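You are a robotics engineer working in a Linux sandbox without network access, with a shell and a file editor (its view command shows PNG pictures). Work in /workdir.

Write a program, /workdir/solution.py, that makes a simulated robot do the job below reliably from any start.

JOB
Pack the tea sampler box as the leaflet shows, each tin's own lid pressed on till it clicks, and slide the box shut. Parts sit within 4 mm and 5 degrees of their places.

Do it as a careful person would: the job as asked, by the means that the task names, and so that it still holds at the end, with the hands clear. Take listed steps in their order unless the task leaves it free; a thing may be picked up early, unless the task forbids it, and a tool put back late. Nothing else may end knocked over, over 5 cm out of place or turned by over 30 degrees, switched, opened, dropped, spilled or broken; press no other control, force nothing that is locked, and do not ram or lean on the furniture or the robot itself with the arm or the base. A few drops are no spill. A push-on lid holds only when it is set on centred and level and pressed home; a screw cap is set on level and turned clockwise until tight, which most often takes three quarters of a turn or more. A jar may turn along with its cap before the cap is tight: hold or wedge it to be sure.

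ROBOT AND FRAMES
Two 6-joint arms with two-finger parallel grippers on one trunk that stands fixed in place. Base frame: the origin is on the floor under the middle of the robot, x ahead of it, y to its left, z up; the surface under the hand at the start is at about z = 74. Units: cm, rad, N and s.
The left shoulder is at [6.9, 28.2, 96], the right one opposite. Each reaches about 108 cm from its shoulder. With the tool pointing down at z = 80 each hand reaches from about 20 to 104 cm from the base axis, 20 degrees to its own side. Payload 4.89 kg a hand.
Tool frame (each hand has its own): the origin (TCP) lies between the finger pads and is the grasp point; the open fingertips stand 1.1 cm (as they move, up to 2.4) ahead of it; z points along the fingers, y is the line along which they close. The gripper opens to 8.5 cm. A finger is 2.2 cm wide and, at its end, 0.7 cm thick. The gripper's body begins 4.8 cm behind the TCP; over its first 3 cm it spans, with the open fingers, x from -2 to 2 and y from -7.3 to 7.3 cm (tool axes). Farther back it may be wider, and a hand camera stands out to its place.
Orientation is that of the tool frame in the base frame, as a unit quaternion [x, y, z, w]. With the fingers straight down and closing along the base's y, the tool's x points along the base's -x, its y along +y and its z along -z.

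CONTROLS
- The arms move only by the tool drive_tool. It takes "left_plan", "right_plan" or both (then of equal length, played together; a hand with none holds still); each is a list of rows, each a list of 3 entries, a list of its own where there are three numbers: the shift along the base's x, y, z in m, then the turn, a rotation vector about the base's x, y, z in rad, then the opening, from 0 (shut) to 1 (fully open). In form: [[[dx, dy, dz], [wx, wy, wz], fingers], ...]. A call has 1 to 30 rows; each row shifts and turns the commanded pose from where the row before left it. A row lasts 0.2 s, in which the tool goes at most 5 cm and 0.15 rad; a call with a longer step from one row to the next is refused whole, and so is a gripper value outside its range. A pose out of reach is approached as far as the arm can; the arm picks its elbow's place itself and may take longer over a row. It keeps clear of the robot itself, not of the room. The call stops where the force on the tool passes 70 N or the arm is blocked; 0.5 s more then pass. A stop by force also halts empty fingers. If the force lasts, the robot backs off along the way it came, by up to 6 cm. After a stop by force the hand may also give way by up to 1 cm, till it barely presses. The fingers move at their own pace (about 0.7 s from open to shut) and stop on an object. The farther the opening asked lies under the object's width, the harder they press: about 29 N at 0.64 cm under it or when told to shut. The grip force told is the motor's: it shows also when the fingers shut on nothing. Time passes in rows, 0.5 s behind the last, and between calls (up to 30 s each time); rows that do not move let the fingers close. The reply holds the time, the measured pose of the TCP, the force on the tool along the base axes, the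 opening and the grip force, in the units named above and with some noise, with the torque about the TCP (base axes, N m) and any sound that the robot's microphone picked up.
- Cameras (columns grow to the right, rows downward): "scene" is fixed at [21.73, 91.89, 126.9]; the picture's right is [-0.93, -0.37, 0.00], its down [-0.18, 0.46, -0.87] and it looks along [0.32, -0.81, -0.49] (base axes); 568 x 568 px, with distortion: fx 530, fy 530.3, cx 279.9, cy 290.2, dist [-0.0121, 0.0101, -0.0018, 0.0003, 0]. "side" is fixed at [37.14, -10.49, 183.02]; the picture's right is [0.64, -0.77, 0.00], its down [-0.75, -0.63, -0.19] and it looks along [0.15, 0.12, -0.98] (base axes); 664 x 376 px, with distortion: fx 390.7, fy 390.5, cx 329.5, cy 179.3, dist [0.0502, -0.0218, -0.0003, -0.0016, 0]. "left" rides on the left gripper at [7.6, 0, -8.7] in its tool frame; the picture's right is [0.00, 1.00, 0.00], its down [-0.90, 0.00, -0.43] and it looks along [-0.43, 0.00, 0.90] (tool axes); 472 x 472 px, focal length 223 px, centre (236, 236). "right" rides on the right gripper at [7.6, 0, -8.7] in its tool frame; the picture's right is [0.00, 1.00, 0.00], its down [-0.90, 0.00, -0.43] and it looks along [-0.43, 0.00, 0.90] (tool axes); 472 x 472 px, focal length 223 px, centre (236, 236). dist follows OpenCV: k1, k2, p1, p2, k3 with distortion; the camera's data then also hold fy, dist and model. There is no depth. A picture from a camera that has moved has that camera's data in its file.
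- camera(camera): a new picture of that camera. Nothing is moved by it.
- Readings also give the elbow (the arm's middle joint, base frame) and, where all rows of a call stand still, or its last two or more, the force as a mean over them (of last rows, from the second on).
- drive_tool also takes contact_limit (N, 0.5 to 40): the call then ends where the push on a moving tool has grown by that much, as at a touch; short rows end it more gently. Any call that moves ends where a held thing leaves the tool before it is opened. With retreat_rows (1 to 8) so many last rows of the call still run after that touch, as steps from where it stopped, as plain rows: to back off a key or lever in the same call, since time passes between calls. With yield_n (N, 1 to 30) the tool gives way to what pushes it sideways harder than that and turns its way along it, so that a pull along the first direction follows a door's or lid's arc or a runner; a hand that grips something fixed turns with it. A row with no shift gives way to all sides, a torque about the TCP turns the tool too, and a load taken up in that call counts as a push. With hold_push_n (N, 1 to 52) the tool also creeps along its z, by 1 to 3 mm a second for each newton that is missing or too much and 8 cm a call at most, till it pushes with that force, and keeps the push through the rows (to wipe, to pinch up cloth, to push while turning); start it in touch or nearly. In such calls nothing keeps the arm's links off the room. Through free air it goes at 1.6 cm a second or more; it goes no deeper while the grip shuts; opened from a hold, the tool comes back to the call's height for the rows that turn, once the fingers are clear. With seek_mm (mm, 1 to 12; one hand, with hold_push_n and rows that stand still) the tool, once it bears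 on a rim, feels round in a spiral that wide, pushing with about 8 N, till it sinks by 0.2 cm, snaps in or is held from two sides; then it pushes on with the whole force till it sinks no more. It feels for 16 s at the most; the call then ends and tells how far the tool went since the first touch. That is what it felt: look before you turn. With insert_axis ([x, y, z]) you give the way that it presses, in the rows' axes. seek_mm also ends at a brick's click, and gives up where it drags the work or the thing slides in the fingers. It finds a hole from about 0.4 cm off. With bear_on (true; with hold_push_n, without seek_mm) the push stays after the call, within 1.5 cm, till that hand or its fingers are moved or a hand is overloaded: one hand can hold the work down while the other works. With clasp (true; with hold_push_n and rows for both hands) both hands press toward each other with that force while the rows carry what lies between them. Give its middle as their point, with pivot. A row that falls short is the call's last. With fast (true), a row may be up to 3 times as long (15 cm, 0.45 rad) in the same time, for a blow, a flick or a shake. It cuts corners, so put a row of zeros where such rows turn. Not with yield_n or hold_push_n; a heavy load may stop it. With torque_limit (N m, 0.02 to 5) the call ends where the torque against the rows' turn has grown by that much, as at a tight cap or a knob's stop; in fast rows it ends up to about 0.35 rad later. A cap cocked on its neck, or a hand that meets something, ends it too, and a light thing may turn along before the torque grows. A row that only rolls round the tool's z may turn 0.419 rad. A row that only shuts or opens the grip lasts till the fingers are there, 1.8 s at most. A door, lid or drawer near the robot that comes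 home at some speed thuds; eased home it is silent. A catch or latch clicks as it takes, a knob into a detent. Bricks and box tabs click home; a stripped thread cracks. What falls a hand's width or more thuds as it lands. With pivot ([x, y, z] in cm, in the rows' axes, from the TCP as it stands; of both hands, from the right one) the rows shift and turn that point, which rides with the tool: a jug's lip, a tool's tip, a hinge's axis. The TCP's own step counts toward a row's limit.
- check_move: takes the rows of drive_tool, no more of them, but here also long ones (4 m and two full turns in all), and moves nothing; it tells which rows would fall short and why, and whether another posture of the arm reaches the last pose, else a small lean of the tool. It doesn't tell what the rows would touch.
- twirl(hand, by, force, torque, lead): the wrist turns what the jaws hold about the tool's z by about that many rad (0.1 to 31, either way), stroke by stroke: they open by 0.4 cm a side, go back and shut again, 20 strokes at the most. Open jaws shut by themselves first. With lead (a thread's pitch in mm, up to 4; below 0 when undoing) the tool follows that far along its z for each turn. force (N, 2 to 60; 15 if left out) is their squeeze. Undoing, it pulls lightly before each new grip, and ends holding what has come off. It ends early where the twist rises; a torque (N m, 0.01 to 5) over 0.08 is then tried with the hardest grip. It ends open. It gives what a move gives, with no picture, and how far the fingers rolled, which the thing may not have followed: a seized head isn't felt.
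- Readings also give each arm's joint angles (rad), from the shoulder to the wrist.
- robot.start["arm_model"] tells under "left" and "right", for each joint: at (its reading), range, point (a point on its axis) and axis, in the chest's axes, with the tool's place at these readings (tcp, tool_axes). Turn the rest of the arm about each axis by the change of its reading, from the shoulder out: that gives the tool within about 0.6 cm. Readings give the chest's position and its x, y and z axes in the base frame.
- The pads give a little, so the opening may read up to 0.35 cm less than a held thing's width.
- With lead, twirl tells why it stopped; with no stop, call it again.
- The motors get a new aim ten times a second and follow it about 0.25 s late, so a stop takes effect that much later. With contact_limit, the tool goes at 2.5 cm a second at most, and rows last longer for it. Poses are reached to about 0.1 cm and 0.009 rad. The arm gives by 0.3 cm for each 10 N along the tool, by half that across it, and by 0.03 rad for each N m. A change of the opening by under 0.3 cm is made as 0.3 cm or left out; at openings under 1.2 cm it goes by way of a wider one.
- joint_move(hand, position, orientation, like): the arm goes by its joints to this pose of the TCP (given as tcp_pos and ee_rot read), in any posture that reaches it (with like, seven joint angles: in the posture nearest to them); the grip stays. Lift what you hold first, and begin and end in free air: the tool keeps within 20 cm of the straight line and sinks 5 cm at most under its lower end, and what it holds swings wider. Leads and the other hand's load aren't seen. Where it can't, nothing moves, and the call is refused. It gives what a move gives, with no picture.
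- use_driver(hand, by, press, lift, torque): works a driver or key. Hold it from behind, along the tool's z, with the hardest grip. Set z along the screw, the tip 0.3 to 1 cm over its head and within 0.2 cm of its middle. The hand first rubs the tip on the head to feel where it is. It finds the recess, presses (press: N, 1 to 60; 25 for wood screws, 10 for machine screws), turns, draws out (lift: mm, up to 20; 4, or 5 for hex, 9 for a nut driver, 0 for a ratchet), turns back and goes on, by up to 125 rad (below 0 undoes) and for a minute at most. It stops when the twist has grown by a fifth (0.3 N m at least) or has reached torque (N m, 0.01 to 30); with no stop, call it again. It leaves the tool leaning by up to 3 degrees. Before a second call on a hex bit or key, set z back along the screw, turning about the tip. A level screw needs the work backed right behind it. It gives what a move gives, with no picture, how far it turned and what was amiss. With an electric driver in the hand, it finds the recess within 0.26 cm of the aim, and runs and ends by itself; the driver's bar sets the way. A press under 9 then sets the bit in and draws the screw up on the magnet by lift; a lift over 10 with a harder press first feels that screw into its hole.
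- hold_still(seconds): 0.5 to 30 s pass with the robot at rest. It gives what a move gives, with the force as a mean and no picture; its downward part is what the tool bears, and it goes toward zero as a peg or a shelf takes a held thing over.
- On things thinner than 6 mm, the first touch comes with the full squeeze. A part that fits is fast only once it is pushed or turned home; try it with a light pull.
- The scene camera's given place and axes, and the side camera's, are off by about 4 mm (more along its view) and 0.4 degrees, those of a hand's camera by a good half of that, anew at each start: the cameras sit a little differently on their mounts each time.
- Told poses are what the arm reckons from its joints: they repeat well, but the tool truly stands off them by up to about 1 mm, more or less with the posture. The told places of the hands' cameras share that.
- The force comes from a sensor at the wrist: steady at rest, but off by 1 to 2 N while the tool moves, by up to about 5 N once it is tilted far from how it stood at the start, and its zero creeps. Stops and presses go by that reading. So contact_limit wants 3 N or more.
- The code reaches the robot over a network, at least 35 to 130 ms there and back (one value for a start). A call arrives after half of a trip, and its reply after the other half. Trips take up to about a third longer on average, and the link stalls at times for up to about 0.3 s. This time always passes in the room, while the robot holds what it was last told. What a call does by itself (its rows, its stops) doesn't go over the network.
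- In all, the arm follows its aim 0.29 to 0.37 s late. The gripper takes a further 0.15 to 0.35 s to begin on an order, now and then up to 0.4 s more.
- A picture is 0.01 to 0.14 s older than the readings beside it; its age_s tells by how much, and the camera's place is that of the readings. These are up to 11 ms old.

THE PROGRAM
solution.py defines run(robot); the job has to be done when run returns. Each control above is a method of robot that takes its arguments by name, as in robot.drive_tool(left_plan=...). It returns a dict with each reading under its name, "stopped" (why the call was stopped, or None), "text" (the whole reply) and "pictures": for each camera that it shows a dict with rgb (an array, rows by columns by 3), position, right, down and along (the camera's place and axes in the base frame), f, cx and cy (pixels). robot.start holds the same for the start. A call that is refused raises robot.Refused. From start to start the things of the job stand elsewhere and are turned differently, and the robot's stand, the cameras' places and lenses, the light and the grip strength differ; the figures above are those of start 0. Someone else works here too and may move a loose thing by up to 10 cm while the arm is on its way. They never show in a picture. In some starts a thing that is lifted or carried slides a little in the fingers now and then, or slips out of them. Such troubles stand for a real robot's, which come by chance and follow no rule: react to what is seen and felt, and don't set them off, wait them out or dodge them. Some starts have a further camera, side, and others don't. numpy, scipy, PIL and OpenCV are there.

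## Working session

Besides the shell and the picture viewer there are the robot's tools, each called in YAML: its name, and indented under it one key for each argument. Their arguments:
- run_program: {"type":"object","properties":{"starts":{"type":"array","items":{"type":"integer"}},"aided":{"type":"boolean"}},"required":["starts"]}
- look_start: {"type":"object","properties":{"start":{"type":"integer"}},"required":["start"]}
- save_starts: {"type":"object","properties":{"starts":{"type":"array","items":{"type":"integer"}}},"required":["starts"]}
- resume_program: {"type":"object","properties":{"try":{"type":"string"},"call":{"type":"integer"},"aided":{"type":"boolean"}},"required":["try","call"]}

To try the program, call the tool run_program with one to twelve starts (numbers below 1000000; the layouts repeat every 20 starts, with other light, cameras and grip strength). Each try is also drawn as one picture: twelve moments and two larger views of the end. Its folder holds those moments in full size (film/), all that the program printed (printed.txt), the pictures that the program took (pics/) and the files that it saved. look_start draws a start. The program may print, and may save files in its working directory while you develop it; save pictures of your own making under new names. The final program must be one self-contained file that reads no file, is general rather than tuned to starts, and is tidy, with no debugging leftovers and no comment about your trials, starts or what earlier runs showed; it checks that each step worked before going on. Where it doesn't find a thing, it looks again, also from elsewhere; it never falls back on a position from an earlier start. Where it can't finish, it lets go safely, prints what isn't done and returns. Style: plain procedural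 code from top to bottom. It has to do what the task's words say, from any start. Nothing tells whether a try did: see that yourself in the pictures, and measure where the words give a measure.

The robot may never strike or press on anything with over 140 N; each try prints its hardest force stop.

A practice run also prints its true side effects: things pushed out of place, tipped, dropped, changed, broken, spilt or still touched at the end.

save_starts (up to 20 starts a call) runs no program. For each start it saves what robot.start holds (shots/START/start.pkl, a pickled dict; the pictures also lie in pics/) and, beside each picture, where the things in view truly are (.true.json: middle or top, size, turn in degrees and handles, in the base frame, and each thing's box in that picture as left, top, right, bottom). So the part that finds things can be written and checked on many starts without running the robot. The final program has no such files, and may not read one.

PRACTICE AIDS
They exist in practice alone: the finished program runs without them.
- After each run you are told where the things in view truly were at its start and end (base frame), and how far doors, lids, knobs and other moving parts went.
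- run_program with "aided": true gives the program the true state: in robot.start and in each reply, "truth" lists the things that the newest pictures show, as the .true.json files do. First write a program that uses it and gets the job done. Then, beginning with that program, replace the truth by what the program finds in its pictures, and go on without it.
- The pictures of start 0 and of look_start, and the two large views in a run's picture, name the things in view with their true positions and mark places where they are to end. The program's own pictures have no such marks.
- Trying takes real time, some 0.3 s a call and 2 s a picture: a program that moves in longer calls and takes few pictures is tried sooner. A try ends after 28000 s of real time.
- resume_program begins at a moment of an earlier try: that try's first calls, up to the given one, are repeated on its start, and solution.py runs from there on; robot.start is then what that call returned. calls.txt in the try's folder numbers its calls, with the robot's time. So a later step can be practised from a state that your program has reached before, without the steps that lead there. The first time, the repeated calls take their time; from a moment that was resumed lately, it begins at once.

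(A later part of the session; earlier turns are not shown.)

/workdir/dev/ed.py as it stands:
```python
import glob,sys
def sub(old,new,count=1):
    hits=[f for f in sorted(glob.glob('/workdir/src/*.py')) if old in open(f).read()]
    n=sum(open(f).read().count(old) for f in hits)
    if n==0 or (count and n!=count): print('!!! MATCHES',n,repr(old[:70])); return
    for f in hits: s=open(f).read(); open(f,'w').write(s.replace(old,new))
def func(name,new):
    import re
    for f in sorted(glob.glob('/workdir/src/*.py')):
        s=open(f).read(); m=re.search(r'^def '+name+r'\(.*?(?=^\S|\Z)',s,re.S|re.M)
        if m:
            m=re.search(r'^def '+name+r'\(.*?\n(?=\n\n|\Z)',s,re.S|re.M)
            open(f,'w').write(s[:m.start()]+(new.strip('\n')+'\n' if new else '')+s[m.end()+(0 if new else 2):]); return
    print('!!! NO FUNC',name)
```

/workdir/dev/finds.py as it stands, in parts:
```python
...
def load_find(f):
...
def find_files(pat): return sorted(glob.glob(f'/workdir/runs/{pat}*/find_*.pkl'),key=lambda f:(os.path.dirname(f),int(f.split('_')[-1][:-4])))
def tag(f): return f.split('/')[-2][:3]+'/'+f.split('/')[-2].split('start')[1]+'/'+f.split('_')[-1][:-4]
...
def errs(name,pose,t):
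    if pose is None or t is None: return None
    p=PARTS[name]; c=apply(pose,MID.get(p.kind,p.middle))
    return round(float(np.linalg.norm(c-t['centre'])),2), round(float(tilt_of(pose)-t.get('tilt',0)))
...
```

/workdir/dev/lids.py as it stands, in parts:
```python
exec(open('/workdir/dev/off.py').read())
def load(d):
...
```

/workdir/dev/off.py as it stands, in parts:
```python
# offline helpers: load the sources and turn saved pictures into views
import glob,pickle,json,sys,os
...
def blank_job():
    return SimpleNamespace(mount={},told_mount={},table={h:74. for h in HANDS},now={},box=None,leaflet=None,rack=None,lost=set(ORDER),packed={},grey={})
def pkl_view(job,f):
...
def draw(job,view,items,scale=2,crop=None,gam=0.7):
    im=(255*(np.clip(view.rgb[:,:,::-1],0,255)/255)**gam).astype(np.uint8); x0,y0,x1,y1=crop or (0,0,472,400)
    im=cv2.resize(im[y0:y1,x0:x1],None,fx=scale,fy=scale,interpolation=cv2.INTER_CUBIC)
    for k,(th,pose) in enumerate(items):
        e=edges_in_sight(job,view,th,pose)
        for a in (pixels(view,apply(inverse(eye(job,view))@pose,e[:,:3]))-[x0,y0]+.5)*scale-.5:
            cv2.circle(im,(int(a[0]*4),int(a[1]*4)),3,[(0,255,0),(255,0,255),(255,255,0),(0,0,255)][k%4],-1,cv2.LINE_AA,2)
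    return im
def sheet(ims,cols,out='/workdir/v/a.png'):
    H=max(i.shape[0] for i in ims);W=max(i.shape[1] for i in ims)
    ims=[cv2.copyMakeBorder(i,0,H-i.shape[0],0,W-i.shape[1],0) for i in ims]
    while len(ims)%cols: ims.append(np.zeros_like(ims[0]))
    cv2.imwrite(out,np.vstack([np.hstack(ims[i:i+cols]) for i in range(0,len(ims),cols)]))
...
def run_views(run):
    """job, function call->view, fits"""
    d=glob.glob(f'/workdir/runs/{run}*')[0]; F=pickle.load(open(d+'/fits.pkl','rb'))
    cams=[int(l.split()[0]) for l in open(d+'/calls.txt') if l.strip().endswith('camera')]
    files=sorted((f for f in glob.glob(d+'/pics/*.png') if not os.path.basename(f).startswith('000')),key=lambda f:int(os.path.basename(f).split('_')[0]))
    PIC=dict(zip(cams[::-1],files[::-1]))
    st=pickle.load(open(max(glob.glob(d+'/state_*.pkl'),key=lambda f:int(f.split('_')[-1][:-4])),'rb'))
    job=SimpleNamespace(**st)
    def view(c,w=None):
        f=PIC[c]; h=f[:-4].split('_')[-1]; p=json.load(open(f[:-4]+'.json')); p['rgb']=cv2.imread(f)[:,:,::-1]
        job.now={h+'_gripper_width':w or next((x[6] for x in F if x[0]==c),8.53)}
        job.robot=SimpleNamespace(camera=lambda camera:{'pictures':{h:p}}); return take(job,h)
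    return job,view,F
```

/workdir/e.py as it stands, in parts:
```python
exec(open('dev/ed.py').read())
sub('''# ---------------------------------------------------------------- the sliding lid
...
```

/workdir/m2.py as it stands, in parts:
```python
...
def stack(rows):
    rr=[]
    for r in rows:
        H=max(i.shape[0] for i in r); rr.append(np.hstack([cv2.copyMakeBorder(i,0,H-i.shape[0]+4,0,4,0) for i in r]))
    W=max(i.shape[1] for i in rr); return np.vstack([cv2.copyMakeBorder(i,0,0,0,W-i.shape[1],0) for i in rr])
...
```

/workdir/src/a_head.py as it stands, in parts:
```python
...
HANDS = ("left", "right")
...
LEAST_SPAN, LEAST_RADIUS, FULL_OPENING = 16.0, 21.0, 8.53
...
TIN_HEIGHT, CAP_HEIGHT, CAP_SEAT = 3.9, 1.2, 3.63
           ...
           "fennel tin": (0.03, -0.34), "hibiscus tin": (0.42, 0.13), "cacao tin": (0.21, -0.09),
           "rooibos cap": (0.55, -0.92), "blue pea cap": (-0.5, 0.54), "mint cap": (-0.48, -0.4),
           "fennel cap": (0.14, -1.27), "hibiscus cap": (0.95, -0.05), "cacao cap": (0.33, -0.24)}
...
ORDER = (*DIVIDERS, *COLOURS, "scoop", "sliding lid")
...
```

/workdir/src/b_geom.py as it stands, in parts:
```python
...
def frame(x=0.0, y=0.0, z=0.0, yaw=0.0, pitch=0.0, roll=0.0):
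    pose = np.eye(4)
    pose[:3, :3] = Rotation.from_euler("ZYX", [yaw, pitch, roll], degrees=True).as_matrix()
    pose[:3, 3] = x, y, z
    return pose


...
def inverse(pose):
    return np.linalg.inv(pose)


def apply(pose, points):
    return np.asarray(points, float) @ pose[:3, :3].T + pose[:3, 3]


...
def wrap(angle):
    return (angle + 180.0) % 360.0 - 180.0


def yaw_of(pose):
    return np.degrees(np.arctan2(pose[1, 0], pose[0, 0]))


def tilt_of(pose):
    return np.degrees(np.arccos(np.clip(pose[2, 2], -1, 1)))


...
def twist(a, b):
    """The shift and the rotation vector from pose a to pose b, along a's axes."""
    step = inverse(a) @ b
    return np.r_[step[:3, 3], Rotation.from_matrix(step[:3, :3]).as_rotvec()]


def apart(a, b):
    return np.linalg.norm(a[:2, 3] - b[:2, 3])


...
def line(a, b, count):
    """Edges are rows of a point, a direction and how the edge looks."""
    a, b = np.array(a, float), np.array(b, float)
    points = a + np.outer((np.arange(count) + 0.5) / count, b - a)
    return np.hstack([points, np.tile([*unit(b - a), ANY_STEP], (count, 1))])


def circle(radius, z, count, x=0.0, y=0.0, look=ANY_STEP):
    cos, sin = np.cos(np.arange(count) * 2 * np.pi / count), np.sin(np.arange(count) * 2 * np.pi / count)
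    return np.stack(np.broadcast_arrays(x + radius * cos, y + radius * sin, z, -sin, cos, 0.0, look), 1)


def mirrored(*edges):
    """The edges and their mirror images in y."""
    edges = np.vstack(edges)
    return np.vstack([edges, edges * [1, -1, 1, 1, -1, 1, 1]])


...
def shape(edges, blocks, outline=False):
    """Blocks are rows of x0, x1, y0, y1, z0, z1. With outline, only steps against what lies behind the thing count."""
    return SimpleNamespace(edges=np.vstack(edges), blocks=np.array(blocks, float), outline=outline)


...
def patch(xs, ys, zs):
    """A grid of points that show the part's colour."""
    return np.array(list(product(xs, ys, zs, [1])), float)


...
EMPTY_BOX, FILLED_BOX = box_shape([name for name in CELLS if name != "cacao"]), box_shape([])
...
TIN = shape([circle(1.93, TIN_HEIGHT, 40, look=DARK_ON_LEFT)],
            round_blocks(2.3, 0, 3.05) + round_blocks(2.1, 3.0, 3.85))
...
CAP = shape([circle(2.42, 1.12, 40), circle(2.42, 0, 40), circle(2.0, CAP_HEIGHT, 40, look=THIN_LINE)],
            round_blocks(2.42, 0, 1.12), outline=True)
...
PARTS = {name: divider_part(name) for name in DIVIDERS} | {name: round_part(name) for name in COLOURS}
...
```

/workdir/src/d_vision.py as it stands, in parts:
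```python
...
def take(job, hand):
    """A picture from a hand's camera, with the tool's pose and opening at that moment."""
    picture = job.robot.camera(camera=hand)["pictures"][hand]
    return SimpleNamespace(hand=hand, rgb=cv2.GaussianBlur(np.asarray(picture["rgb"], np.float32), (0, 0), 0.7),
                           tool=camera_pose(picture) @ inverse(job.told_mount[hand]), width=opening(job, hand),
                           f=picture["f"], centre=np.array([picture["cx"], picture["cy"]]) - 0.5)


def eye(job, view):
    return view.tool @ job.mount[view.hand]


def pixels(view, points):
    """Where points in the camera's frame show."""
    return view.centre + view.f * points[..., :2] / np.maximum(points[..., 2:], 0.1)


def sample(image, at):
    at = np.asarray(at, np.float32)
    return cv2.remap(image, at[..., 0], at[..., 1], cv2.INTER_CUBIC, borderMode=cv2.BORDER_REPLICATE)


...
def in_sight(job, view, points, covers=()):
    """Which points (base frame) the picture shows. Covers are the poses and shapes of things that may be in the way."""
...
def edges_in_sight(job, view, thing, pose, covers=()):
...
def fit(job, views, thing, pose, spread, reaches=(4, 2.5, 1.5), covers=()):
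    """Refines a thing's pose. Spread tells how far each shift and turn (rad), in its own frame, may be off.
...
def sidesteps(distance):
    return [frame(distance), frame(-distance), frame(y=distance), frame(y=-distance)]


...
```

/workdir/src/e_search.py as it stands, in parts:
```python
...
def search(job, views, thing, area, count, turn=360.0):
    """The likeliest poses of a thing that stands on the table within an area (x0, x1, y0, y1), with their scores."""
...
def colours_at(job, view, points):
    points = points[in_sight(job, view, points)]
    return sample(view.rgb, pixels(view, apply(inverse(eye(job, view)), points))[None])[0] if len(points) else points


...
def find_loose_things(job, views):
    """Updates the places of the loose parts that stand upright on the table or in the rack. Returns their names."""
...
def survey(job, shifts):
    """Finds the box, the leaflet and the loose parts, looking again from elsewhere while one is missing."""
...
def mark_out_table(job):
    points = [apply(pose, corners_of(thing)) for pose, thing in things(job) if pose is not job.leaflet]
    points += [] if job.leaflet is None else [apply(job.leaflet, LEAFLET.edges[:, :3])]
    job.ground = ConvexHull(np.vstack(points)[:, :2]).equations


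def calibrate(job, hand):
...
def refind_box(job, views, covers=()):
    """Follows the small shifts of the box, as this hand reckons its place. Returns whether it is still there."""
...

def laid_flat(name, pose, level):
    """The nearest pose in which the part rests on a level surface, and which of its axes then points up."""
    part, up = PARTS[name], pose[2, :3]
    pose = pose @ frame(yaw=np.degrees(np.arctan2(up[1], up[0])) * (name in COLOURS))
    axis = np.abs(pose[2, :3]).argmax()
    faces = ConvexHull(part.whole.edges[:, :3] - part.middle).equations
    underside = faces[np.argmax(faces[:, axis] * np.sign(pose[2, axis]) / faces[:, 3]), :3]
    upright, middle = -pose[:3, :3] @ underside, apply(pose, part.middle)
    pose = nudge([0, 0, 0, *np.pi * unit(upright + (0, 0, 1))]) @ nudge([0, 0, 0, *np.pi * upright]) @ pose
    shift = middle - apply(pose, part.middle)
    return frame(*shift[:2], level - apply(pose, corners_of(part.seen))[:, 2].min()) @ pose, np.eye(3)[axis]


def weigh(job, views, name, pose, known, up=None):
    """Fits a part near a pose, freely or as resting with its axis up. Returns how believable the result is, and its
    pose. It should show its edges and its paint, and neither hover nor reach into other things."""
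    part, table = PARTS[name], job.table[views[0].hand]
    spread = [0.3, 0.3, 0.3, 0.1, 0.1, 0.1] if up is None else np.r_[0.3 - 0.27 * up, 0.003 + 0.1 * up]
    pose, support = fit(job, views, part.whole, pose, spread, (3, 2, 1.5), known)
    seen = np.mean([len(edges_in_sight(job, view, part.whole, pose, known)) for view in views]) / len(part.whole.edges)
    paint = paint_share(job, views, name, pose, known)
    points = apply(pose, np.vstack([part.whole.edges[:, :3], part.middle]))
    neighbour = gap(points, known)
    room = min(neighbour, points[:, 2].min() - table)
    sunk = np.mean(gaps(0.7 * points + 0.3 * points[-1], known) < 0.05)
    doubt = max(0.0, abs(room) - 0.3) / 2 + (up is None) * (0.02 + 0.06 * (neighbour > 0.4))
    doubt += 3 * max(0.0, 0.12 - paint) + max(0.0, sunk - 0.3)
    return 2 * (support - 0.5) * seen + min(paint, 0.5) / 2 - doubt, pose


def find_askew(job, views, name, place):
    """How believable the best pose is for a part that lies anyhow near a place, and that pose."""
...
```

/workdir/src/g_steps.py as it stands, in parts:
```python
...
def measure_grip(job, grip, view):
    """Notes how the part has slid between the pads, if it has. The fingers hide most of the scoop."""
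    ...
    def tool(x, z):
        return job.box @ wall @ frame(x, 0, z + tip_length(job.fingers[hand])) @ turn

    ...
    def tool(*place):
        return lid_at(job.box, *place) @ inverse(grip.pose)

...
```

run_program:
  starts: [118,119]
  aided: true

```text
start 118: the program ran to its end; ended at 903 s after 600 calls; force stops 0; side effects: sampler lid is still touched; picture: runs/067_start118/film.png
truly, at the start (base frame, cm): sampler box middle [57.3, -5.9, 77.1], turned 91.0 degrees; long divider middle [49.4, -35.5, 76.4], turned -90.0 degrees; short divider middle [37.4, -35.4, 76.4], turned -90.0 degrees; short divider middle [41.4, -35.4, 76.4], turned -90.0 degrees; short divider middle [45.4, -35.4, 76.4], turned -90.0 degrees; rooibos tin middle [49.5, 19.6, 75.9], turned -74.0 degrees; mint tin middle [83.7, 20.5, 75.9], turned 1.0 degrees; hibiscus tin middle [52.9, 38.5, 75.9], turned -84.0 degrees; blue pea tin middle [69.6, 4.5, 75.9], turned 114.0 degrees; fennel tin middle [37.4, 16.6, 75.9], turned -173.0 degrees; cacao tin middle [61.3, 18.0, 75.9], turned 163.0 degrees; caddy scoop middle [63.7, -26.3, 74.9], turned 81.0 degrees; sliding lid middle [39.5, -13.9, 74.9], turned 83.0 degrees; rooibos lid middle [54.5, 10.6, 74.6], turned -103.0 degrees; mint lid middle [35.5, 3.0, 74.6], turned -169.0 degrees; hibiscus lid middle [60.2, 28.5, 74.6], turned -106.0 degrees
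truly, at the end (base frame, cm): sampler box middle [57.3, -6.0, 77.1], turned 90.0 degrees; long divider middle [57.3, -7.7, 76.4], turned 90.0 degrees; short divider middle [57.3, 0.3, 76.4], turned 0.0 degrees; short divider middle [57.3, -5.4, 76.4], turned 0.0 degrees; short divider middle [57.3, -11.2, 76.4], turned 0.0 degrees; rooibos tin middle [54.5, -14.2, 76.5], turned 16.0 degrees; mint tin middle [54.5, -8.4, 76.5], turned 1.0 degrees; hibiscus tin middle [54.5, -2.6, 76.5], turned -81.0 degrees; blue pea tin middle [60.4, -14.2, 76.5], turned 74.0 degrees; fennel tin middle [60.3, -8.4, 76.5], turned -171.0 degrees; cacao tin middle [60.2, -2.5, 76.5], turned 163.0 degrees; caddy scoop middle [57.2, 3.3, 75.5], turned 90.0 degrees; sliding lid middle [57.2, 18.4, 82.4], turned 90.0 degrees; rooibos lid middle [54.5, -14.2, 78.2], turned 29.0 degrees; mint lid middle [54.5, -8.4, 78.2], turned -72.0 degrees; hibiscus lid middle [54.5, -2.6, 78.2], turned -104.0 degrees
Trying again: the fingers missed the rooibos tin.
Trying again: the mint cap slipped out of the fingers.
^^^^^
KeyboardInterrupt: too many calls

calls 601 clock 903.1
off:

start 119: the program ran to its end; ended at 977 s after 600 calls; force stops 0; side effects: none; picture: runs/067_start119/film.png
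truly, at the start (base frame, cm): sampler box middle [67.3, 0.5, 77.1], turned -83.0 degrees; long divider middle [59.5, -27.4, 76.4], turned -115.0 degrees; short divider middle [48.7, -22.1, 76.4], turned -115.0 degrees; short divider middle [52.3, -23.9, 76.4], turned -115.0 degrees; short divider middle [55.9, -25.6, 76.4], turned -115.0 degrees; rooibos tin middle [67.0, 27.3, 75.9], turned 12.0 degrees; mint tin middle [57.6, 28.5, 75.9], turned 58.0 degrees; hibiscus tin middle [54.0, 50.9, 75.9], turned -13.0 degrees; blue pea tin middle [69.1, 34.3, 75.9], turned -100.0 degrees; fennel tin middle [85.0, 21.1, 75.9], turned 57.0 degrees; cacao tin middle [48.4, 18.9, 75.9], turned -12.0 degrees; caddy scoop middle [70.8, -29.4, 74.9], turned -144.0 degrees; sliding lid middle [46.1, 0.1, 74.9], turned -97.0 degrees; rooibos lid middle [40.9, 45.2, 74.6], turned -68.0 degrees; mint lid middle [57.6, 40.2, 74.6], turned 113.0 degrees; hibiscus lid middle [45.5, 26.5, 74.6], turned 58.0 degrees
truly, at the end (base frame, cm): sampler box middle [67.3, 0.7, 77.1], turned -83.0 degrees; long divider middle [67.1, 2.4, 76.4], turned -83.0 degrees; short divider middle [68.0, -5.6, 76.4], turned -173.0 degrees; short divider middle [67.3, 0.2, 76.4], turned -173.0 degrees; short divider middle [66.5, 6.0, 76.4], turned -173.0 degrees; rooibos tin middle [69.2, 9.3, 76.5], turned 40.0 degrees; mint tin middle [70.0, 3.6, 76.5], turned 70.0 degrees; hibiscus tin middle [70.7, -2.3, 76.5], turned -2.0 degrees; blue pea tin middle [63.4, 8.4, 76.5], turned -135.0 degrees; fennel tin middle [64.2, 2.7, 76.5], turned 67.0 degrees; cacao tin middle [64.7, -3.1, 76.5], turned -146.0 degrees; caddy scoop middle [70.8, -29.4, 74.9], turned -144.0 degrees; sliding lid middle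 [46.1, 0.1, 74.9], turned -97.0 degrees; rooibos lid middle [69.2, 9.3, 78.2], turned -19.0 degrees; mint lid middle [70.0, 3.6, 78.2], turned 118.0 degrees; hibiscus lid middle [70.7, -2.3, 78.4], turned 64.0 degrees
Trying again: the rooibos tin slipped out of the fingers.
Trying again: the rooibos tin slipped out of the fingers.
Trying again: the cacao tin slipped out of the fingers.
^^^^^
KeyboardInterrupt: too many calls

calls 601 clock 976.7
off:
```

```bash
cd /workdir && cat dev/off.py | head -40; cat > dev/replay.py <<'E'
# rebuilds the job of a clean run from its pictures
exec(open('/workdir/dev/off.py').read())
def pic(d,n):
    f=glob.glob(f'{d}/pics/{n:03d}_*.png')[0] if isinstance(n,int) else f'{d}/pics/{n}.png'
    p=json.load(open(f[:-4]+'.json')); p['rgb']=cv2.imread(f)[:,:,::-1].copy(); return f[:-4].split('_')[-1],p
def view_of(job,d,n,width=8.53):
    h,p=pic(d,n); job.now={h+'_gripper_width':width}; job.robot=SimpleNamespace(camera=lambda camera:{'pictures':{h:p}}); return take(job,h)
def numbers(d): return sorted(n for n in (int(os.path.basename(f).split('_')[0]) for f in glob.glob(d+'/pics/*.png')) if n)
def rebuild(d,told):
    global look,park
    job=SimpleNamespace(clicked=False,worker='left',grey={},fingers=dict.fromkeys(HANDS,FULL_OPENING),grips=dict.fromkeys(HANDS),misses={h:[] for h in HANDS},nudged=[],table=dict.fromkeys(HANDS,74.0),ground=None,box=None,rack=None,leaflet=None,loose=dict.fromkeys(ORDER),lost=set(ORDER),packed={},told_mount=dict(told),mount=dict(told))
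    it=iter(numbers(d)); look=lambda job,h,t:view_of(job,d,next(it)); park=lambda *a:None
    survey(job,[0.0,-6.0,5.0]); mark_out_table(job)
    for h in HANDS: calibrate(job,h)
    return job
def told_of(d): return pickle.load(open(sorted(glob.glob(d+'/state_*.pkl'))[-1],'rb'))['told_mount']
def pack_upto(job,name):
    for n in ORDER[:ORDER.index(name)]: job.packed[n]=PARTS[n].seats[0]; job.loose.pop(n,None)
E
cat > /tmp/a.py <<'E'
exec(open('/workdir/dev/replay.py').read())
d='runs/066_start119'; job=rebuild(d,told_of('runs/067_start119')); pack_upto(job,'cacao cap')
views=[view_of(job,d,n) for n in (499,502,506,509,512,515,518,521)]
place=job.loose['cacao cap']
pts=[]
W=weigh; log=[]
def weigh(*a,**k):
    r=W(*a,**k); log.append((r,len(a)>5)); return r
ov=[view_of(job,d,n) for n in (472,475,479,482,486,489,492,495)]
print(find_loose_things(job,ov), job.loose['cacao cap'][:3,3], place[:3,3])
s,p=find_askew(job,views,'cacao cap',job.loose['cacao cap']); print(s,p[:3,3],tilt_of(p))
for (s,p),flat in sorted(log,key=lambda x:-x[0][0])[:14]: print(round(s,3),apply(p,(0,0,.6)).round(2),round(tilt_of(p)),flat)
for v in views: v.rgb=np.uint8(v.rgb.round())
pickle.dump(({k:v for k,v in vars(job).items() if k not in('robot','now')},views,'cacao cap',job.loose['cacao cap']),open(d+'/find_521.pkl','wb'))
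E
python3 /tmp/a.py
```

```text
# offline helpers: load the sources and turn saved pictures into views
import glob,pickle,json,sys,os
exec(''.join(open(f).read() for f in sorted(glob.glob('/workdir/src/*.py'))))
def blank_job():
    return SimpleNamespace(mount={},told_mount={},table={h:74. for h in HANDS},now={},box=None,leaflet=None,rack=None,lost=set(ORDER),packed={},grey={})
def pkl_view(job,f):
    p,r,t=pickle.load(open(f,'rb')); h='left' if '_left' in f else 'right'
    job.now=r
    if h not in job.mount:
        job.told_mount[h]=inverse(tool_pose(job,h))@camera_pose(p); job.mount[h]=job.told_mount[h].copy()
    job.robot=SimpleNamespace(camera=lambda camera:{'pictures':{h:p}})
    v=take(job,h); v.truth=t; return v
def tpose(t,z=74.): return frame(t['centre'][0],t['centre'][1],z,t['yaw'])
def draw(job,view,items,scale=2,crop=None,gam=0.7):
    im=(255*(np.clip(view.rgb[:,:,::-1],0,255)/255)**gam).astype(np.uint8); x0,y0,x1,y1=crop or (0,0,472,400)
    im=cv2.resize(im[y0:y1,x0:x1],None,fx=scale,fy=scale,interpolation=cv2.INTER_CUBIC)
    for k,(th,pose) in enumerate(items):
        e=edges_in_sight(job,view,th,pose)
        for a in (pixels(view,apply(inverse(eye(job,view))@pose,e[:,:3]))-[x0,y0]+.5)*scale-.5:
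            cv2.circle(im,(int(a[0]*4),int(a[1]*4)),3,[(0,255,0),(255,0,255),(255,255,0),(0,0,255)][k%4],-1,cv2.LINE_AA,2)
    return im
def sheet(ims,cols,out='/workdir/v/a.png'):
    H=max(i.shape[0] for i in ims);W=max(i.shape[1] for i in ims)
    ims=[cv2.copyMakeBorder(i,0,H-i.shape[0],0,W-i.shape[1],0) for i in ims]
    while len(ims)%cols: ims.append(np.zeros_like(ims[0]))
    cv2.imwrite(out,np.vstack([np.hstack(ims[i:i+cols]) for i in range(0,len(ims),cols)]))
def survey_views(d):
    job=blank_job(); V=[pkl_view(job,f'{d}/ov_{h}{k}.pkl') for h in HANDS for k in range(3)]
    for h in HANDS: calibrate_on_fingers(job,h,[v for v in V if v.hand==h])
    T={}
    for v in V:
        for t in v.truth: T[(t['name'],tuple(t['centre']))]=t
    return job,V,list(T.values())
DIRS=sorted(glob.glob('/workdir/runs/00[456]_start*'),key=lambda d:d[-2:])
np.set_printoptions(linewidth=200,precision=3,suppress=True)
def run_views(run):
    """job, function call->view, fits"""
    d=glob.glob(f'/workdir/runs/{run}*')[0]; F=pickle.load(open(d+'/fits.pkl','rb'))
    cams=[int(l.split()[0]) for l in open(d+'/calls.txt') if l.strip().endswith('camera')]
    files=sorted((f for f in glob.glob(d+'/pics/*.png') if not os.path.basename(f).startswith('000')),key=lambda f:int(os.path.basename(f).split('_')[0]))
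{'cacao cap', 'sliding lid', 'scoop'} [50.5   36.5   74.028] [49.5 41.  74. ]
0.50390625 [50.831 36.402 74.021] 0.08232237070428951
0.504 [50.83 36.4  74.62] 0 True
0.5 [50.83 36.4  74.62] 0 True
0.486 [50.84 36.4  74.62] 0 True
0.484 [50.83 36.4  74.62] 0 True
0.484 [50.83 36.4  74.62] 0 True
0.482 [50.83 36.4  74.62] 0 True
0.482 [50.83 36.4  74.62] 0 True
0.47 [50.83 36.4  74.62] 0 True
0.401 [50.83 36.4  74.6 ] 2 False
0.39 [50.83 36.4  74.6 ] 2 False
0.378 [50.83 36.4  74.6 ] 2 False
0.377 [50.83 36.4  74.59] 2 False
0.373 [50.83 36.4  74.59] 2 False
0.366 [50.83 36.4  74.59] 3 False
```

```bash
cd /workdir && cat > /tmp/b.py <<'E'
exec(open('/workdir/dev/finds.py').read())
import re
def lettering(job,view,pose):
    grid=np.stack(np.broadcast_arrays(*np.meshgrid(*[np.linspace(-0.9,0.9,13)]*2),1.1),-1)
    grey=np.log(sample(view.rgb,pixels(view,apply(inverse(eye(job,view))@pose,grid)))+10)
    return (grey-cv2.GaussianBlur(grey,(0,0),2.0)).std((0,1)).max()
rows=[];ims=[]
for f in find_files('0'):
    d=os.path.dirname(f); n=f.split('_')[-1][:-4]
    try: job,views,name,place,t=load_find(f)
    except Exception as e: continue
    if not name.endswith('cap'): continue
    if os.path.exists(d+'/log.txt'):
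        m=re.search(r'#'+n+r' found \S+ ([0-9.]+) base\[(.*?)\].* tilt (\d+)',open(d+'/log.txt').read())
        if not m or float(m[1])<.3: continue
        c=np.array(m[2].split(),float); tilt=int(m[3])
    else: c,tilt=np.array([50.83,36.4,74.62]),0
    if 12<tilt<168: continue
    pose=frame(*c,pitch=180*(tilt>90))@frame(z=-.6)
    L=[lettering(job,v,pose) for v in views if in_sight(job,v,apply(pose,circle(1.2,1.2,8)[:,:3]+(0,0,-1.2*(tilt>90))),[(job.box,FILLED_BOX)]).all()]
    if L: rows.append((np.median(L),tag(f),name[:4],tilt,t and t['tilt'],min(L),max(L)))
for r in sorted(rows,key=lambda r:r[0]): print('%.3f %s %s found %d true %s  %.3f..%.3f'%r)
E
python3 /tmp/b.py
```

```text
0.024 043/54/817 rooi found 180 true 180  0.022..0.030
0.024 043/55/516 mint found 180 true 180  0.021..0.029
0.024 066/119/521 caca found 0 true None  0.020..0.034
0.026 043/54/688 rooi found 179 true 180  0.020..0.034
0.028 043/54/759 rooi found 180 true 180  0.020..0.034
0.028 045/55/722 mint found 180 true 180  0.020..0.034
0.032 043/55/391 blue found 180 true None  0.028..0.037
0.076 050/81/357 rooi found 0 true 0  0.063..0.095
0.106 054/99/395 rooi found 0 true 0  0.066..0.129
0.119 041/43/691 rooi found 0 true 0  0.092..0.148
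0.129 024/75/458 fenn found 0 true None  0.095..0.161
0.187 061/207/417 mint found 0 true 0  0.159..0.222
0.189 043/59/436 hibi found 7 true 6  0.107..0.305
0.202 043/56/680 hibi found 0 true 0  0.175..0.285
0.208 024/75/540 hibi found 0 true 0  0.163..0.239
0.211 043/58/444 hibi found 0 true 0  0.155..0.268
0.214 063/221/527 hibi found 0 true 0  0.164..0.252
0.214 061/205/527 caca found 0 true None  0.163..0.255
0.216 061/206/691 hibi found 7 true 5  0.166..0.252
0.221 063/221/613 caca found 8 true None  0.105..0.325
0.225 067/118/449 mint found 0 true 0  0.206..0.242
0.225 017/47/310 blue found 0 true None  0.151..0.263
0.226 063/223/548 caca found 0 true None  0.146..0.274
0.234 063/227/578 blue found 0 true None  0.200..0.281
0.277 043/53/497 caca found 0 true None  0.203..0.306
0.305 054/96/619 caca found 5 true None  0.214..0.394
```

```bash
cd /workdir && python3 - <<'E'
s=open('/tmp/b.py').read()
a=s.index("    pose=frame(*c,pitch"); b=s.index("for r in sorted")
s=s[:a]+'''    pose=frame(*c)@frame(z=-.6)
    if 3<tilt<90: continue
    grid=apply(pose,patch(*[np.linspace(-0.9,0.9,13)]*2,[CAP_HEIGHT])[:,:3])
    tops=[np.log(colours_at(job,v,grid)+10) for v in views if in_sight(job,v,grid,[(pose,CAP),(job.box,FILLED_BOX)]).all()]
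    top=np.mean(tops,0).reshape(13,13,3)
    rows.append(((top-cv2.GaussianBlur(top,(0,0),2.0)).std((0,1)).max(),name[:4],tilt,len(tops)))
print('; '.join('%.3f %s %d n%d'%r for r in sorted(rows)))
'''
exec(s)
E
```

```text
0.020 mint 180 n8; 0.022 caca 0 n8; 0.025 rooi 179 n7; 0.025 rooi 180 n8; 0.025 mint 180 n8; 0.027 rooi 180 n8; 0.027 blue 180 n7; 0.066 rooi 0 n8; 0.080 rooi 0 n8; 0.102 rooi 0 n8; 0.103 fenn 0 n8; 0.181 mint 0 n8; 0.192 hibi 0 n8; 0.196 hibi 0 n8; 0.199 caca 0 n8; 0.201 hibi 0 n8; 0.206 blue 0 n8; 0.208 hibi 0 n8; 0.209 caca 0 n8; 0.217 mint 0 n8; 0.219 blue 0 n8; 0.243 caca 0 n7
```

```bash
cd /workdir && python3 - <<'E'
exec(open('dev/ed.py').read())
sub('''def laid_flat(name, pose, level):''','''def lacks_lettering(job, views, pose, covers):
    """Whether a cap at this pose would show its top, while the pictures show something plain there, like its inside."""
    grid = apply(pose, patch(*[np.linspace(-0.9, 0.9, 13)] * 2, [CAP_HEIGHT])[:, :3])
    tops = [np.log(colours_at(job, view, grid) + 10).reshape(13, 13, 3)
            for view in views if in_sight(job, view, grid, [(pose, CAP), *covers]).all()]
    if not tops:
        return False
    top = np.mean(tops, 0)
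    return (top - cv2.GaussianBlur(top, (0, 0), 2.0)).std((0, 1)).max() < 0.042


def laid_flat(name, pose, level):''')
sub('''    doubt += 3 * max(0.0, 0.12 - paint) + max(0.0, sunk - 0.3)
''','''    doubt += 3 * max(0.0, 0.12 - paint) + max(0.0, sunk - 0.3)
    doubt += 0.3 * (part.kind == "cap" and lacks_lettering(job, views, pose, known))
''')
E
cat > /tmp/c.py <<'E'
exec(open('/workdir/dev/finds.py').read())
import re
for i,f in enumerate(f for f in find_files('0') if pickle.load(open(f,'rb'))[2].endswith('cap')):
    if i%2!=int(sys.argv[1]): continue
    d=os.path.dirname(f); n=f.split('_')[-1][:-4]
    job,views,name,place,t=load_find(f)
    if not hasattr(job,'packed'): continue
    m=os.path.exists(d+'/log.txt') and re.search(r'#'+n+r' found \S+ (-?[0-9.]+) base\[(.*?)\].* tilt (\d+)',open(d+'/log.txt').read())
    try: s,p=find_askew(job,views,name,place)
    except Exception as e: print(tag(f),'ERR',e); continue
    print(tag(f),name[:4],f'{s:.2f} t{tilt_of(p):.0f}' if p is not None else None,'was',m and (m[1],m[3]),errs(name,p,t),flush=True)
E
(OMP_NUM_THREADS=1 timeout 550 python3 /tmp/c.py 0 > /tmp/c0.txt 2>&1 & OMP_NUM_THREADS=1 timeout 550 python3 /tmp/c.py 1 > /tmp/c1.txt 2>&1; wait); cat /tmp/c0.txt /tmp/c1.txt | sort | tr -d "'"
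```

```text
013/4/1050 blue 0.07 t180 was None None
013/4/1203 blue 0.06 t180 was None None
013/4/286 rooi 0.55 t0 was None None
013/4/387 blue 0.05 t0 was None None
013/4/457 blue 0.09 t180 was None None
013/4/605 blue 0.05 t180 was None None
013/4/755 blue -0.02 t180 was None None
013/4/902 blue 0.05 t180 was None None
014/42/488 rooi 0.60 t180 was None (0.08, 0)
014/42/527 blue 0.58 t0 was None None
014/42/565 mint 0.58 t29 was None (0.09, 1)
014/42/605 fenn 0.54 t20 was None None
014/42/644 hibi 0.15 t90 was None (2.25, 42)
014/42/683 caca 0.26 t90 was None None
014/45/488 rooi 0.63 t0 was None (0.09, 0)
014/45/528 blue 0.48 t180 was None None
014/45/566 mint 0.59 t1 was None (0.12, 1)
014/45/604 fenn 0.60 t141 was None None
014/45/643 hibi 0.58 t19 was None (0.08, 2)
014/45/682 caca 0.33 t90 was None None
017/47/310 blue 0.58 t0 was (0.57, 0) None
019/47/434 mint 0.56 t0 was None (0.05, 0)
019/61/467 caca 0.69 t9 was None None
024/75/458 fenn 0.46 t0 was (0.45, 0) None
024/75/540 hibi 0.69 t0 was (0.70, 0) (0.12, 0)
041/43/691 rooi 0.67 t0 was (0.66, 0) (0.14, 0)
043/53/497 caca 0.58 t0 was (0.57, 0) None
043/54/688 rooi 0.69 t180 was (0.68, 179) (0.13, 0)
043/54/759 rooi 0.63 t180 was (0.64, 180) (0.14, 0)
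043/54/817 rooi 0.69 t180 was (0.69, 180) (0.14, 0)
043/55/364 blue 0.27 t180 was (0.26, 180) None
043/55/391 blue 0.29 t176 was (0.30, 180) None
043/55/416 blue 0.33 t180 was (0.27, 180) None
043/55/516 mint 0.55 t180 was (0.56, 180) (0.06, 0)
043/56/680 hibi 0.59 t0 was (0.58, 0) (0.11, 0)
043/58/444 hibi 0.48 t0 was (0.48, 0) (0.08, 0)
043/59/436 hibi 0.72 t7 was (0.72, 7) (0.15, 1)
045/55/601 mint 0.29 t180 was (0.29, 178) (0.09, 0)
045/55/626 mint 0.29 t176 was (0.28, 175) (0.11, -4)
045/55/653 mint 0.27 t180 was (0.27, 180) (0.09, 0)
045/55/722 mint 0.31 t180 was (0.31, 180) (0.02, 0)
045/55/747 mint 0.29 t180 was (0.28, 180) (0.03, 0)
050/81/357 rooi 0.52 t0 was (0.51, 0) (0.05, 0)
054/96/619 caca 0.53 t5 was (0.52, 5) None
054/99/395 rooi 0.61 t0 was (0.61, 0) (0.08, 0)
061/205/527 caca 0.60 t0 was (0.59, 0) None
061/206/691 hibi 0.74 t6 was (0.73, 7) (0.23, 1)
061/207/417 mint 0.65 t0 was (0.65, 0) (0.11, 0)
063/221/527 hibi 0.73 t0 was (0.73, 0) (0.17, 0)
063/221/613 caca 0.60 t7 was (0.59, 8) None
063/223/548 caca 0.69 t0 was (0.69, 0) None
063/227/578 blue 0.71 t0 was (0.71, 0) None
066/119/521 caca 0.30 t180 was False None
067/118/449 mint 0.72 t0 was (0.71, 0) (0.08, 0)
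```

```bash
cd /workdir && cat > /tmp/d.py <<'E'
exec(open('/workdir/dev/replay.py').read())
d='runs/066_start118'; job=rebuild(d,told_of('runs/067_start118')); pack_upto(job,'rooibos cap'); name='rooibos cap'
box0=job.box.copy(); ims=[]
vs=[view_of(job,d,n,5.1) for n in (376,379)]; print(refind_box(job,vs),twist(box0,job.box).round(2))
for t in job.packed:
    if t.endswith('tin'):
        p,s=fit(job,vs,TIN,job.box@job.packed[t],[.3,.3,0,0,0,0],covers=[(job.box,FILLED_BOX)]); print(t,round(s,2),(inverse(job.box)@p-job.packed[t])[:2,3].round(2),end='; ')
for n in (390,426,463,498,601):
    v=view_of(job,d,n,4.8)
    if n in (390,601):
        hold=min(PARTS[name].holds[:2],key=lambda h:apart(v.tool@inverse(h),job.box@PARTS[name].seats[0])+abs(wrap(yaw_of(v.tool@inverse(h))-yaw_of(job.box@PARTS[name].seats[0])))/10)
        grip=SimpleNamespace(name=name,hand=v.hand,pose=inverse(hold),width=4.8)
    measure_grip(job,grip,v); ok=refind_box(job,[v],[(v.tool@grip.pose,CAP)])
    cov=[(job.box,FILLED_BOX),(v.tool@grip.pose,CAP)]
    p,s=fit(job,[v],TIN,job.box@job.packed['rooibos tin'],[.3,.3,0,0,0,0],covers=cov)
    print('\n',n,'grip',twist(inverse(hold),grip.pose).round(2),'box',ok,twist(box0,job.box).round(2),'tool',apply(inverse(job.box),v.tool[:3,3]).round(2),'tin',round(s,2),len(edges_in_sight(job,v,TIN,p,cov)),(inverse(job.box)@p-job.packed['rooibos tin'])[:2,3].round(2),end='')
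    if n in(390,426,601): ims.append(draw(job,v,[(FILLED_BOX,job.box),(CAP,v.tool@grip.pose),(TIN,p)],1.9,(116,130,356,340)))
sheet(ims,3)
E
python3 /tmp/d.py
```

```text
True [0.06 0.14 0.06 0.   0.   0.  ]
rooibos tin 1.0 [-0.01  0.04]; blue pea tin 0.86 [-0.06  0.  ]; mint tin 0.98 [ 0.05 -0.11]; fennel tin 0.91 [ 0.08 -0.06]; hibiscus tin 0.93 [ 0.03 -0.02]; cacao tin 0.99 [-0.    0.06]; 
 390 grip [-0.07  0.    0.    0.    0.   -0.  ] box True [ 0.08 -0.66  0.06  0.    0.    0.  ] tool [-7.74  3.25 10.41] tin 0.18 14 [-0.15  0.12]
 426 grip [-0.06  0.    0.    0.    0.   -0.  ] box True [ 0.07  0.1   0.06  0.    0.   -0.  ] tool [-7.69  1.54 10.29] tin 0.95 24 [-0.02  0.03]
 463 grip [-0.05  0.    0.    0.   -0.   -0.  ] box True [ 0.07  0.1   0.06  0.    0.   -0.  ] tool [-7.66  1.54 10.3 ] tin 0.91 23 [-0.04  0.03]
 498 grip [-0.06  0.    0.    0.    0.   -0.  ] box True [ 0.08  0.1   0.06  0.    0.   -0.  ] tool [-7.67  1.61 10.28] tin 0.95 23 [-0.06  0.03]
 601 grip [ 0.03 -0.   -0.    0.    0.    0.  ] box True [ 0.06  0.09  0.06  0.    0.   -0.  ] tool [-7.62  2.27 10.15] tin 0.95 21 [-0.09  0.04]
```

```bash
cd /workdir && cat > /tmp/e.py <<'E'
exec(open('/workdir/dev/replay.py').read())
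d='runs/066_start118'; job=rebuild(d,told_of('runs/067_start118')); pack_upto(job,'rooibos cap'); name='rooibos cap'
vs=[view_of(job,d,n,5.1) for n in (376,379)]; refind_box(job,vs); box0=job.box.copy(); ims=[]
for n in (390,426,463):
    v=view_of(job,d,n,4.8); hold=PARTS[name].holds[0]
    if n==390: hold=min(PARTS[name].holds[:2],key=lambda h:abs(wrap(yaw_of(v.tool@inverse(h))-yaw_of(job.box@PARTS[name].seats[0])))); H=hold
    cov=[(v.tool@inverse(H),CAP)]
    for st in (np.eye(4),frame(y=-.8)):
        print(n,' '.join('%.2f%s'%(s,twist(box0,p)[:2].round(1)) for p,s in (fit(job,[v],FILLED_BOX,box0@st@o,[.5,.5,0,0,0,.03],(5,3,1.5),cov) for o in [np.eye(4)]+sidesteps(.6))))
        if n==390:
            p,s=fit(job,[v],FILLED_BOX,box0@st,[.5,.5,0,0,0,.03],(5,3,1.5),cov); ims.append(draw(job,v,[(FILLED_BOX,p)],2,(86,120,386,400)))
sheet(ims,2)
E
python3 /tmp/e.py
```

```text
390 0.77[ 0.  -0.1] 0.74[ 0.7 -0.1] 0.57[-0.3 -0.1] 0.58[0.  0.7] 0.85[ 0.  -0.8]
390 0.84[ 0.  -0.8] 0.75[ 0.7 -0.8] 0.51[-0.3 -0.8] 0.81[ 0.  -0.1] 0.59[ 0.  -1.3]
426 0.82[ 0. -0.] 0.64[ 0.7 -0. ] 0.66[-0.4 -0.1] 0.51[-0.   0.7] 0.78[ 0.  -0.8]
426 0.77[ 0.  -0.8] 0.68[ 0.7 -0.8] 0.38[-0.4 -0.8] 0.83[ 0. -0.] 0.61[ 0.  -1.4]
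463 0.82[ 0. -0.] 0.60[ 0.7 -0. ] 0.62[-0.4 -0.1] 0.54[-0.   0.7] 0.78[ 0.  -0.8]
463 0.79[ 0.  -0.8] 0.71[ 0.7 -0.8] 0.44[-0.4 -0.8] 0.83[ 0.  -0.1] 0.58[ 0.  -1.4]
```

View /workdir/v/a.png

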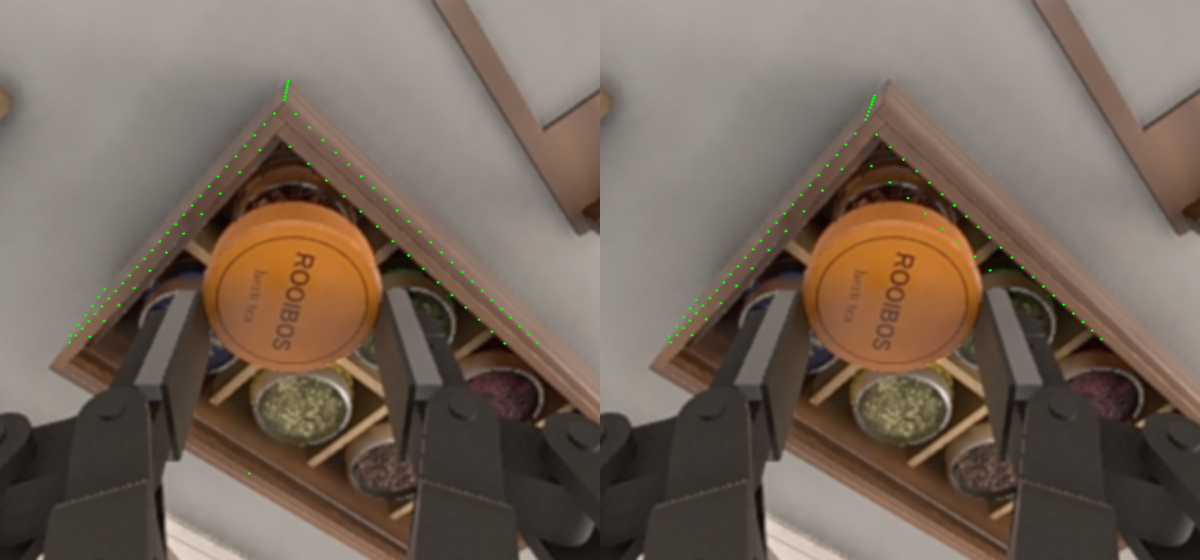

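```bash
cd /workdir && sed -n 40,60p dev/off.py; cat > /tmp/f.py <<'E'
exec(open('/workdir/dev/replay.py').read())
import collections
def footed(z,w,l,n=1): return shape([FILLED_BOX.edges,mirrored(line((-11.5,w,z),(11.5,w,z),int(36*n))),*[line((x,-6.2,z),(x,6.2,z),int(22*n)) for x in(-l,l)]],FILLED_BOX.blocks)
M={'old':FILLED_BOX,'foot':footed(.03,6.38,11.68)}
R=collections.defaultdict(list); k=int(sys.argv[1])
for d in sorted(glob.glob('runs/06[13]_*'))[k::2]:
    F=pickle.load(open(d+'/fits.pkl','rb')); have=set(numbers(d))
    cams=[int(l.split()[0]) for l in open(d+'/calls.txt') if l.strip().endswith('camera')]; PIC=dict(zip(cams[::-1],numbers(d)[::-1]))
    by=collections.defaultdict(dict)
    for x in F: by[x[0]][x[2]]=x
    for c,e in by.items():
        held=[n for n in ('CAP','TIN','SHORT','LONG','SCOOP') if n in e]
        if 'FILLED_BOX' not in e or not held or c-2 in by or c+2 in by or c+3 in by or c-3 in by or e['FILLED_BOX'][5]<.6: continue
        b=e['FILLED_BOX']; job=blank_job(); job.told_mount[b[1]]=b[8]; job.mount[b[1]]=b[7]; v=view_of(job,d,PIC[c],b[6]); cov=[(e[held[0]][4],globals()[held[0]])]
        for name,m in M.items():
            T=[fit(job,[v],m,b[4]@o,[.5,.5,0,0,0,.03],(5,3,1.5),cov) for o in [np.eye(4)]+sidesteps(.6)]
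            wrong=[s for p,s in T if apart(p,b[4])>.3]
            R[name].append((T[0][1],T[0][1]-max(wrong,default=0),*twist(b[4],T[0][0])[[0,1,5]]))
pickle.dump(dict(R),open(f'/tmp/f{k}.pkl','wb'))
E
(OMP_NUM_THREADS=1 python3 /tmp/f.py 0 & OMP_NUM_THREADS=1 python3 /tmp/f.py 1; wait); python3 - <<'E'
import pickle,numpy as np
np.set_printoptions(precision=3,suppress=True)
A=[pickle.load(open(f'/tmp/f{k}.pkl','rb')) for k in (0,1)]
for n in A[0]:
    a=np.array(A[0][n]+A[1][n]); print(n,len(a),'support',np.percentile(a[:,0],[0,1,5,50]),'margin',np.percentile(a[:,1],[0,1,5,50]),'shift mean',a[:,2:].mean(0),'sd',a[:,2:].std(0),'max',np.abs(a[:,2:]).max(0))
E
```

```text
    files=sorted((f for f in glob.glob(d+'/pics/*.png') if not os.path.basename(f).startswith('000')),key=lambda f:int(os.path.basename(f).split('_')[0]))
    PIC=dict(zip(cams[::-1],files[::-1]))
    st=pickle.load(open(max(glob.glob(d+'/state_*.pkl'),key=lambda f:int(f.split('_')[-1][:-4])),'rb'))
    job=SimpleNamespace(**st)
    def view(c,w=None):
        f=PIC[c]; h=f[:-4].split('_')[-1]; p=json.load(open(f[:-4]+'.json')); p['rgb']=cv2.imread(f)[:,:,::-1]
        job.now={h+'_gripper_width':w or next((x[6] for x in F if x[0]==c),8.53)}
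        job.robot=SimpleNamespace(camera=lambda camera:{'pictures':{h:p}}); return take(job,h)
    return job,view,F
old 418 support [0.746 0.787 0.844 0.955] margin [0.    0.008 0.035 0.162] shift mean [-0.  0.  0.] sd [0.    0.001 0.   ] max [0.003 0.004 0.001]
foot 418 support [0.724 0.782 0.841 0.949] margin [-0.062  0.001  0.028  0.175] shift mean [-0.    -0.001  0.   ] sd [0.002 0.009 0.001] max [0.021 0.07  0.004]
```

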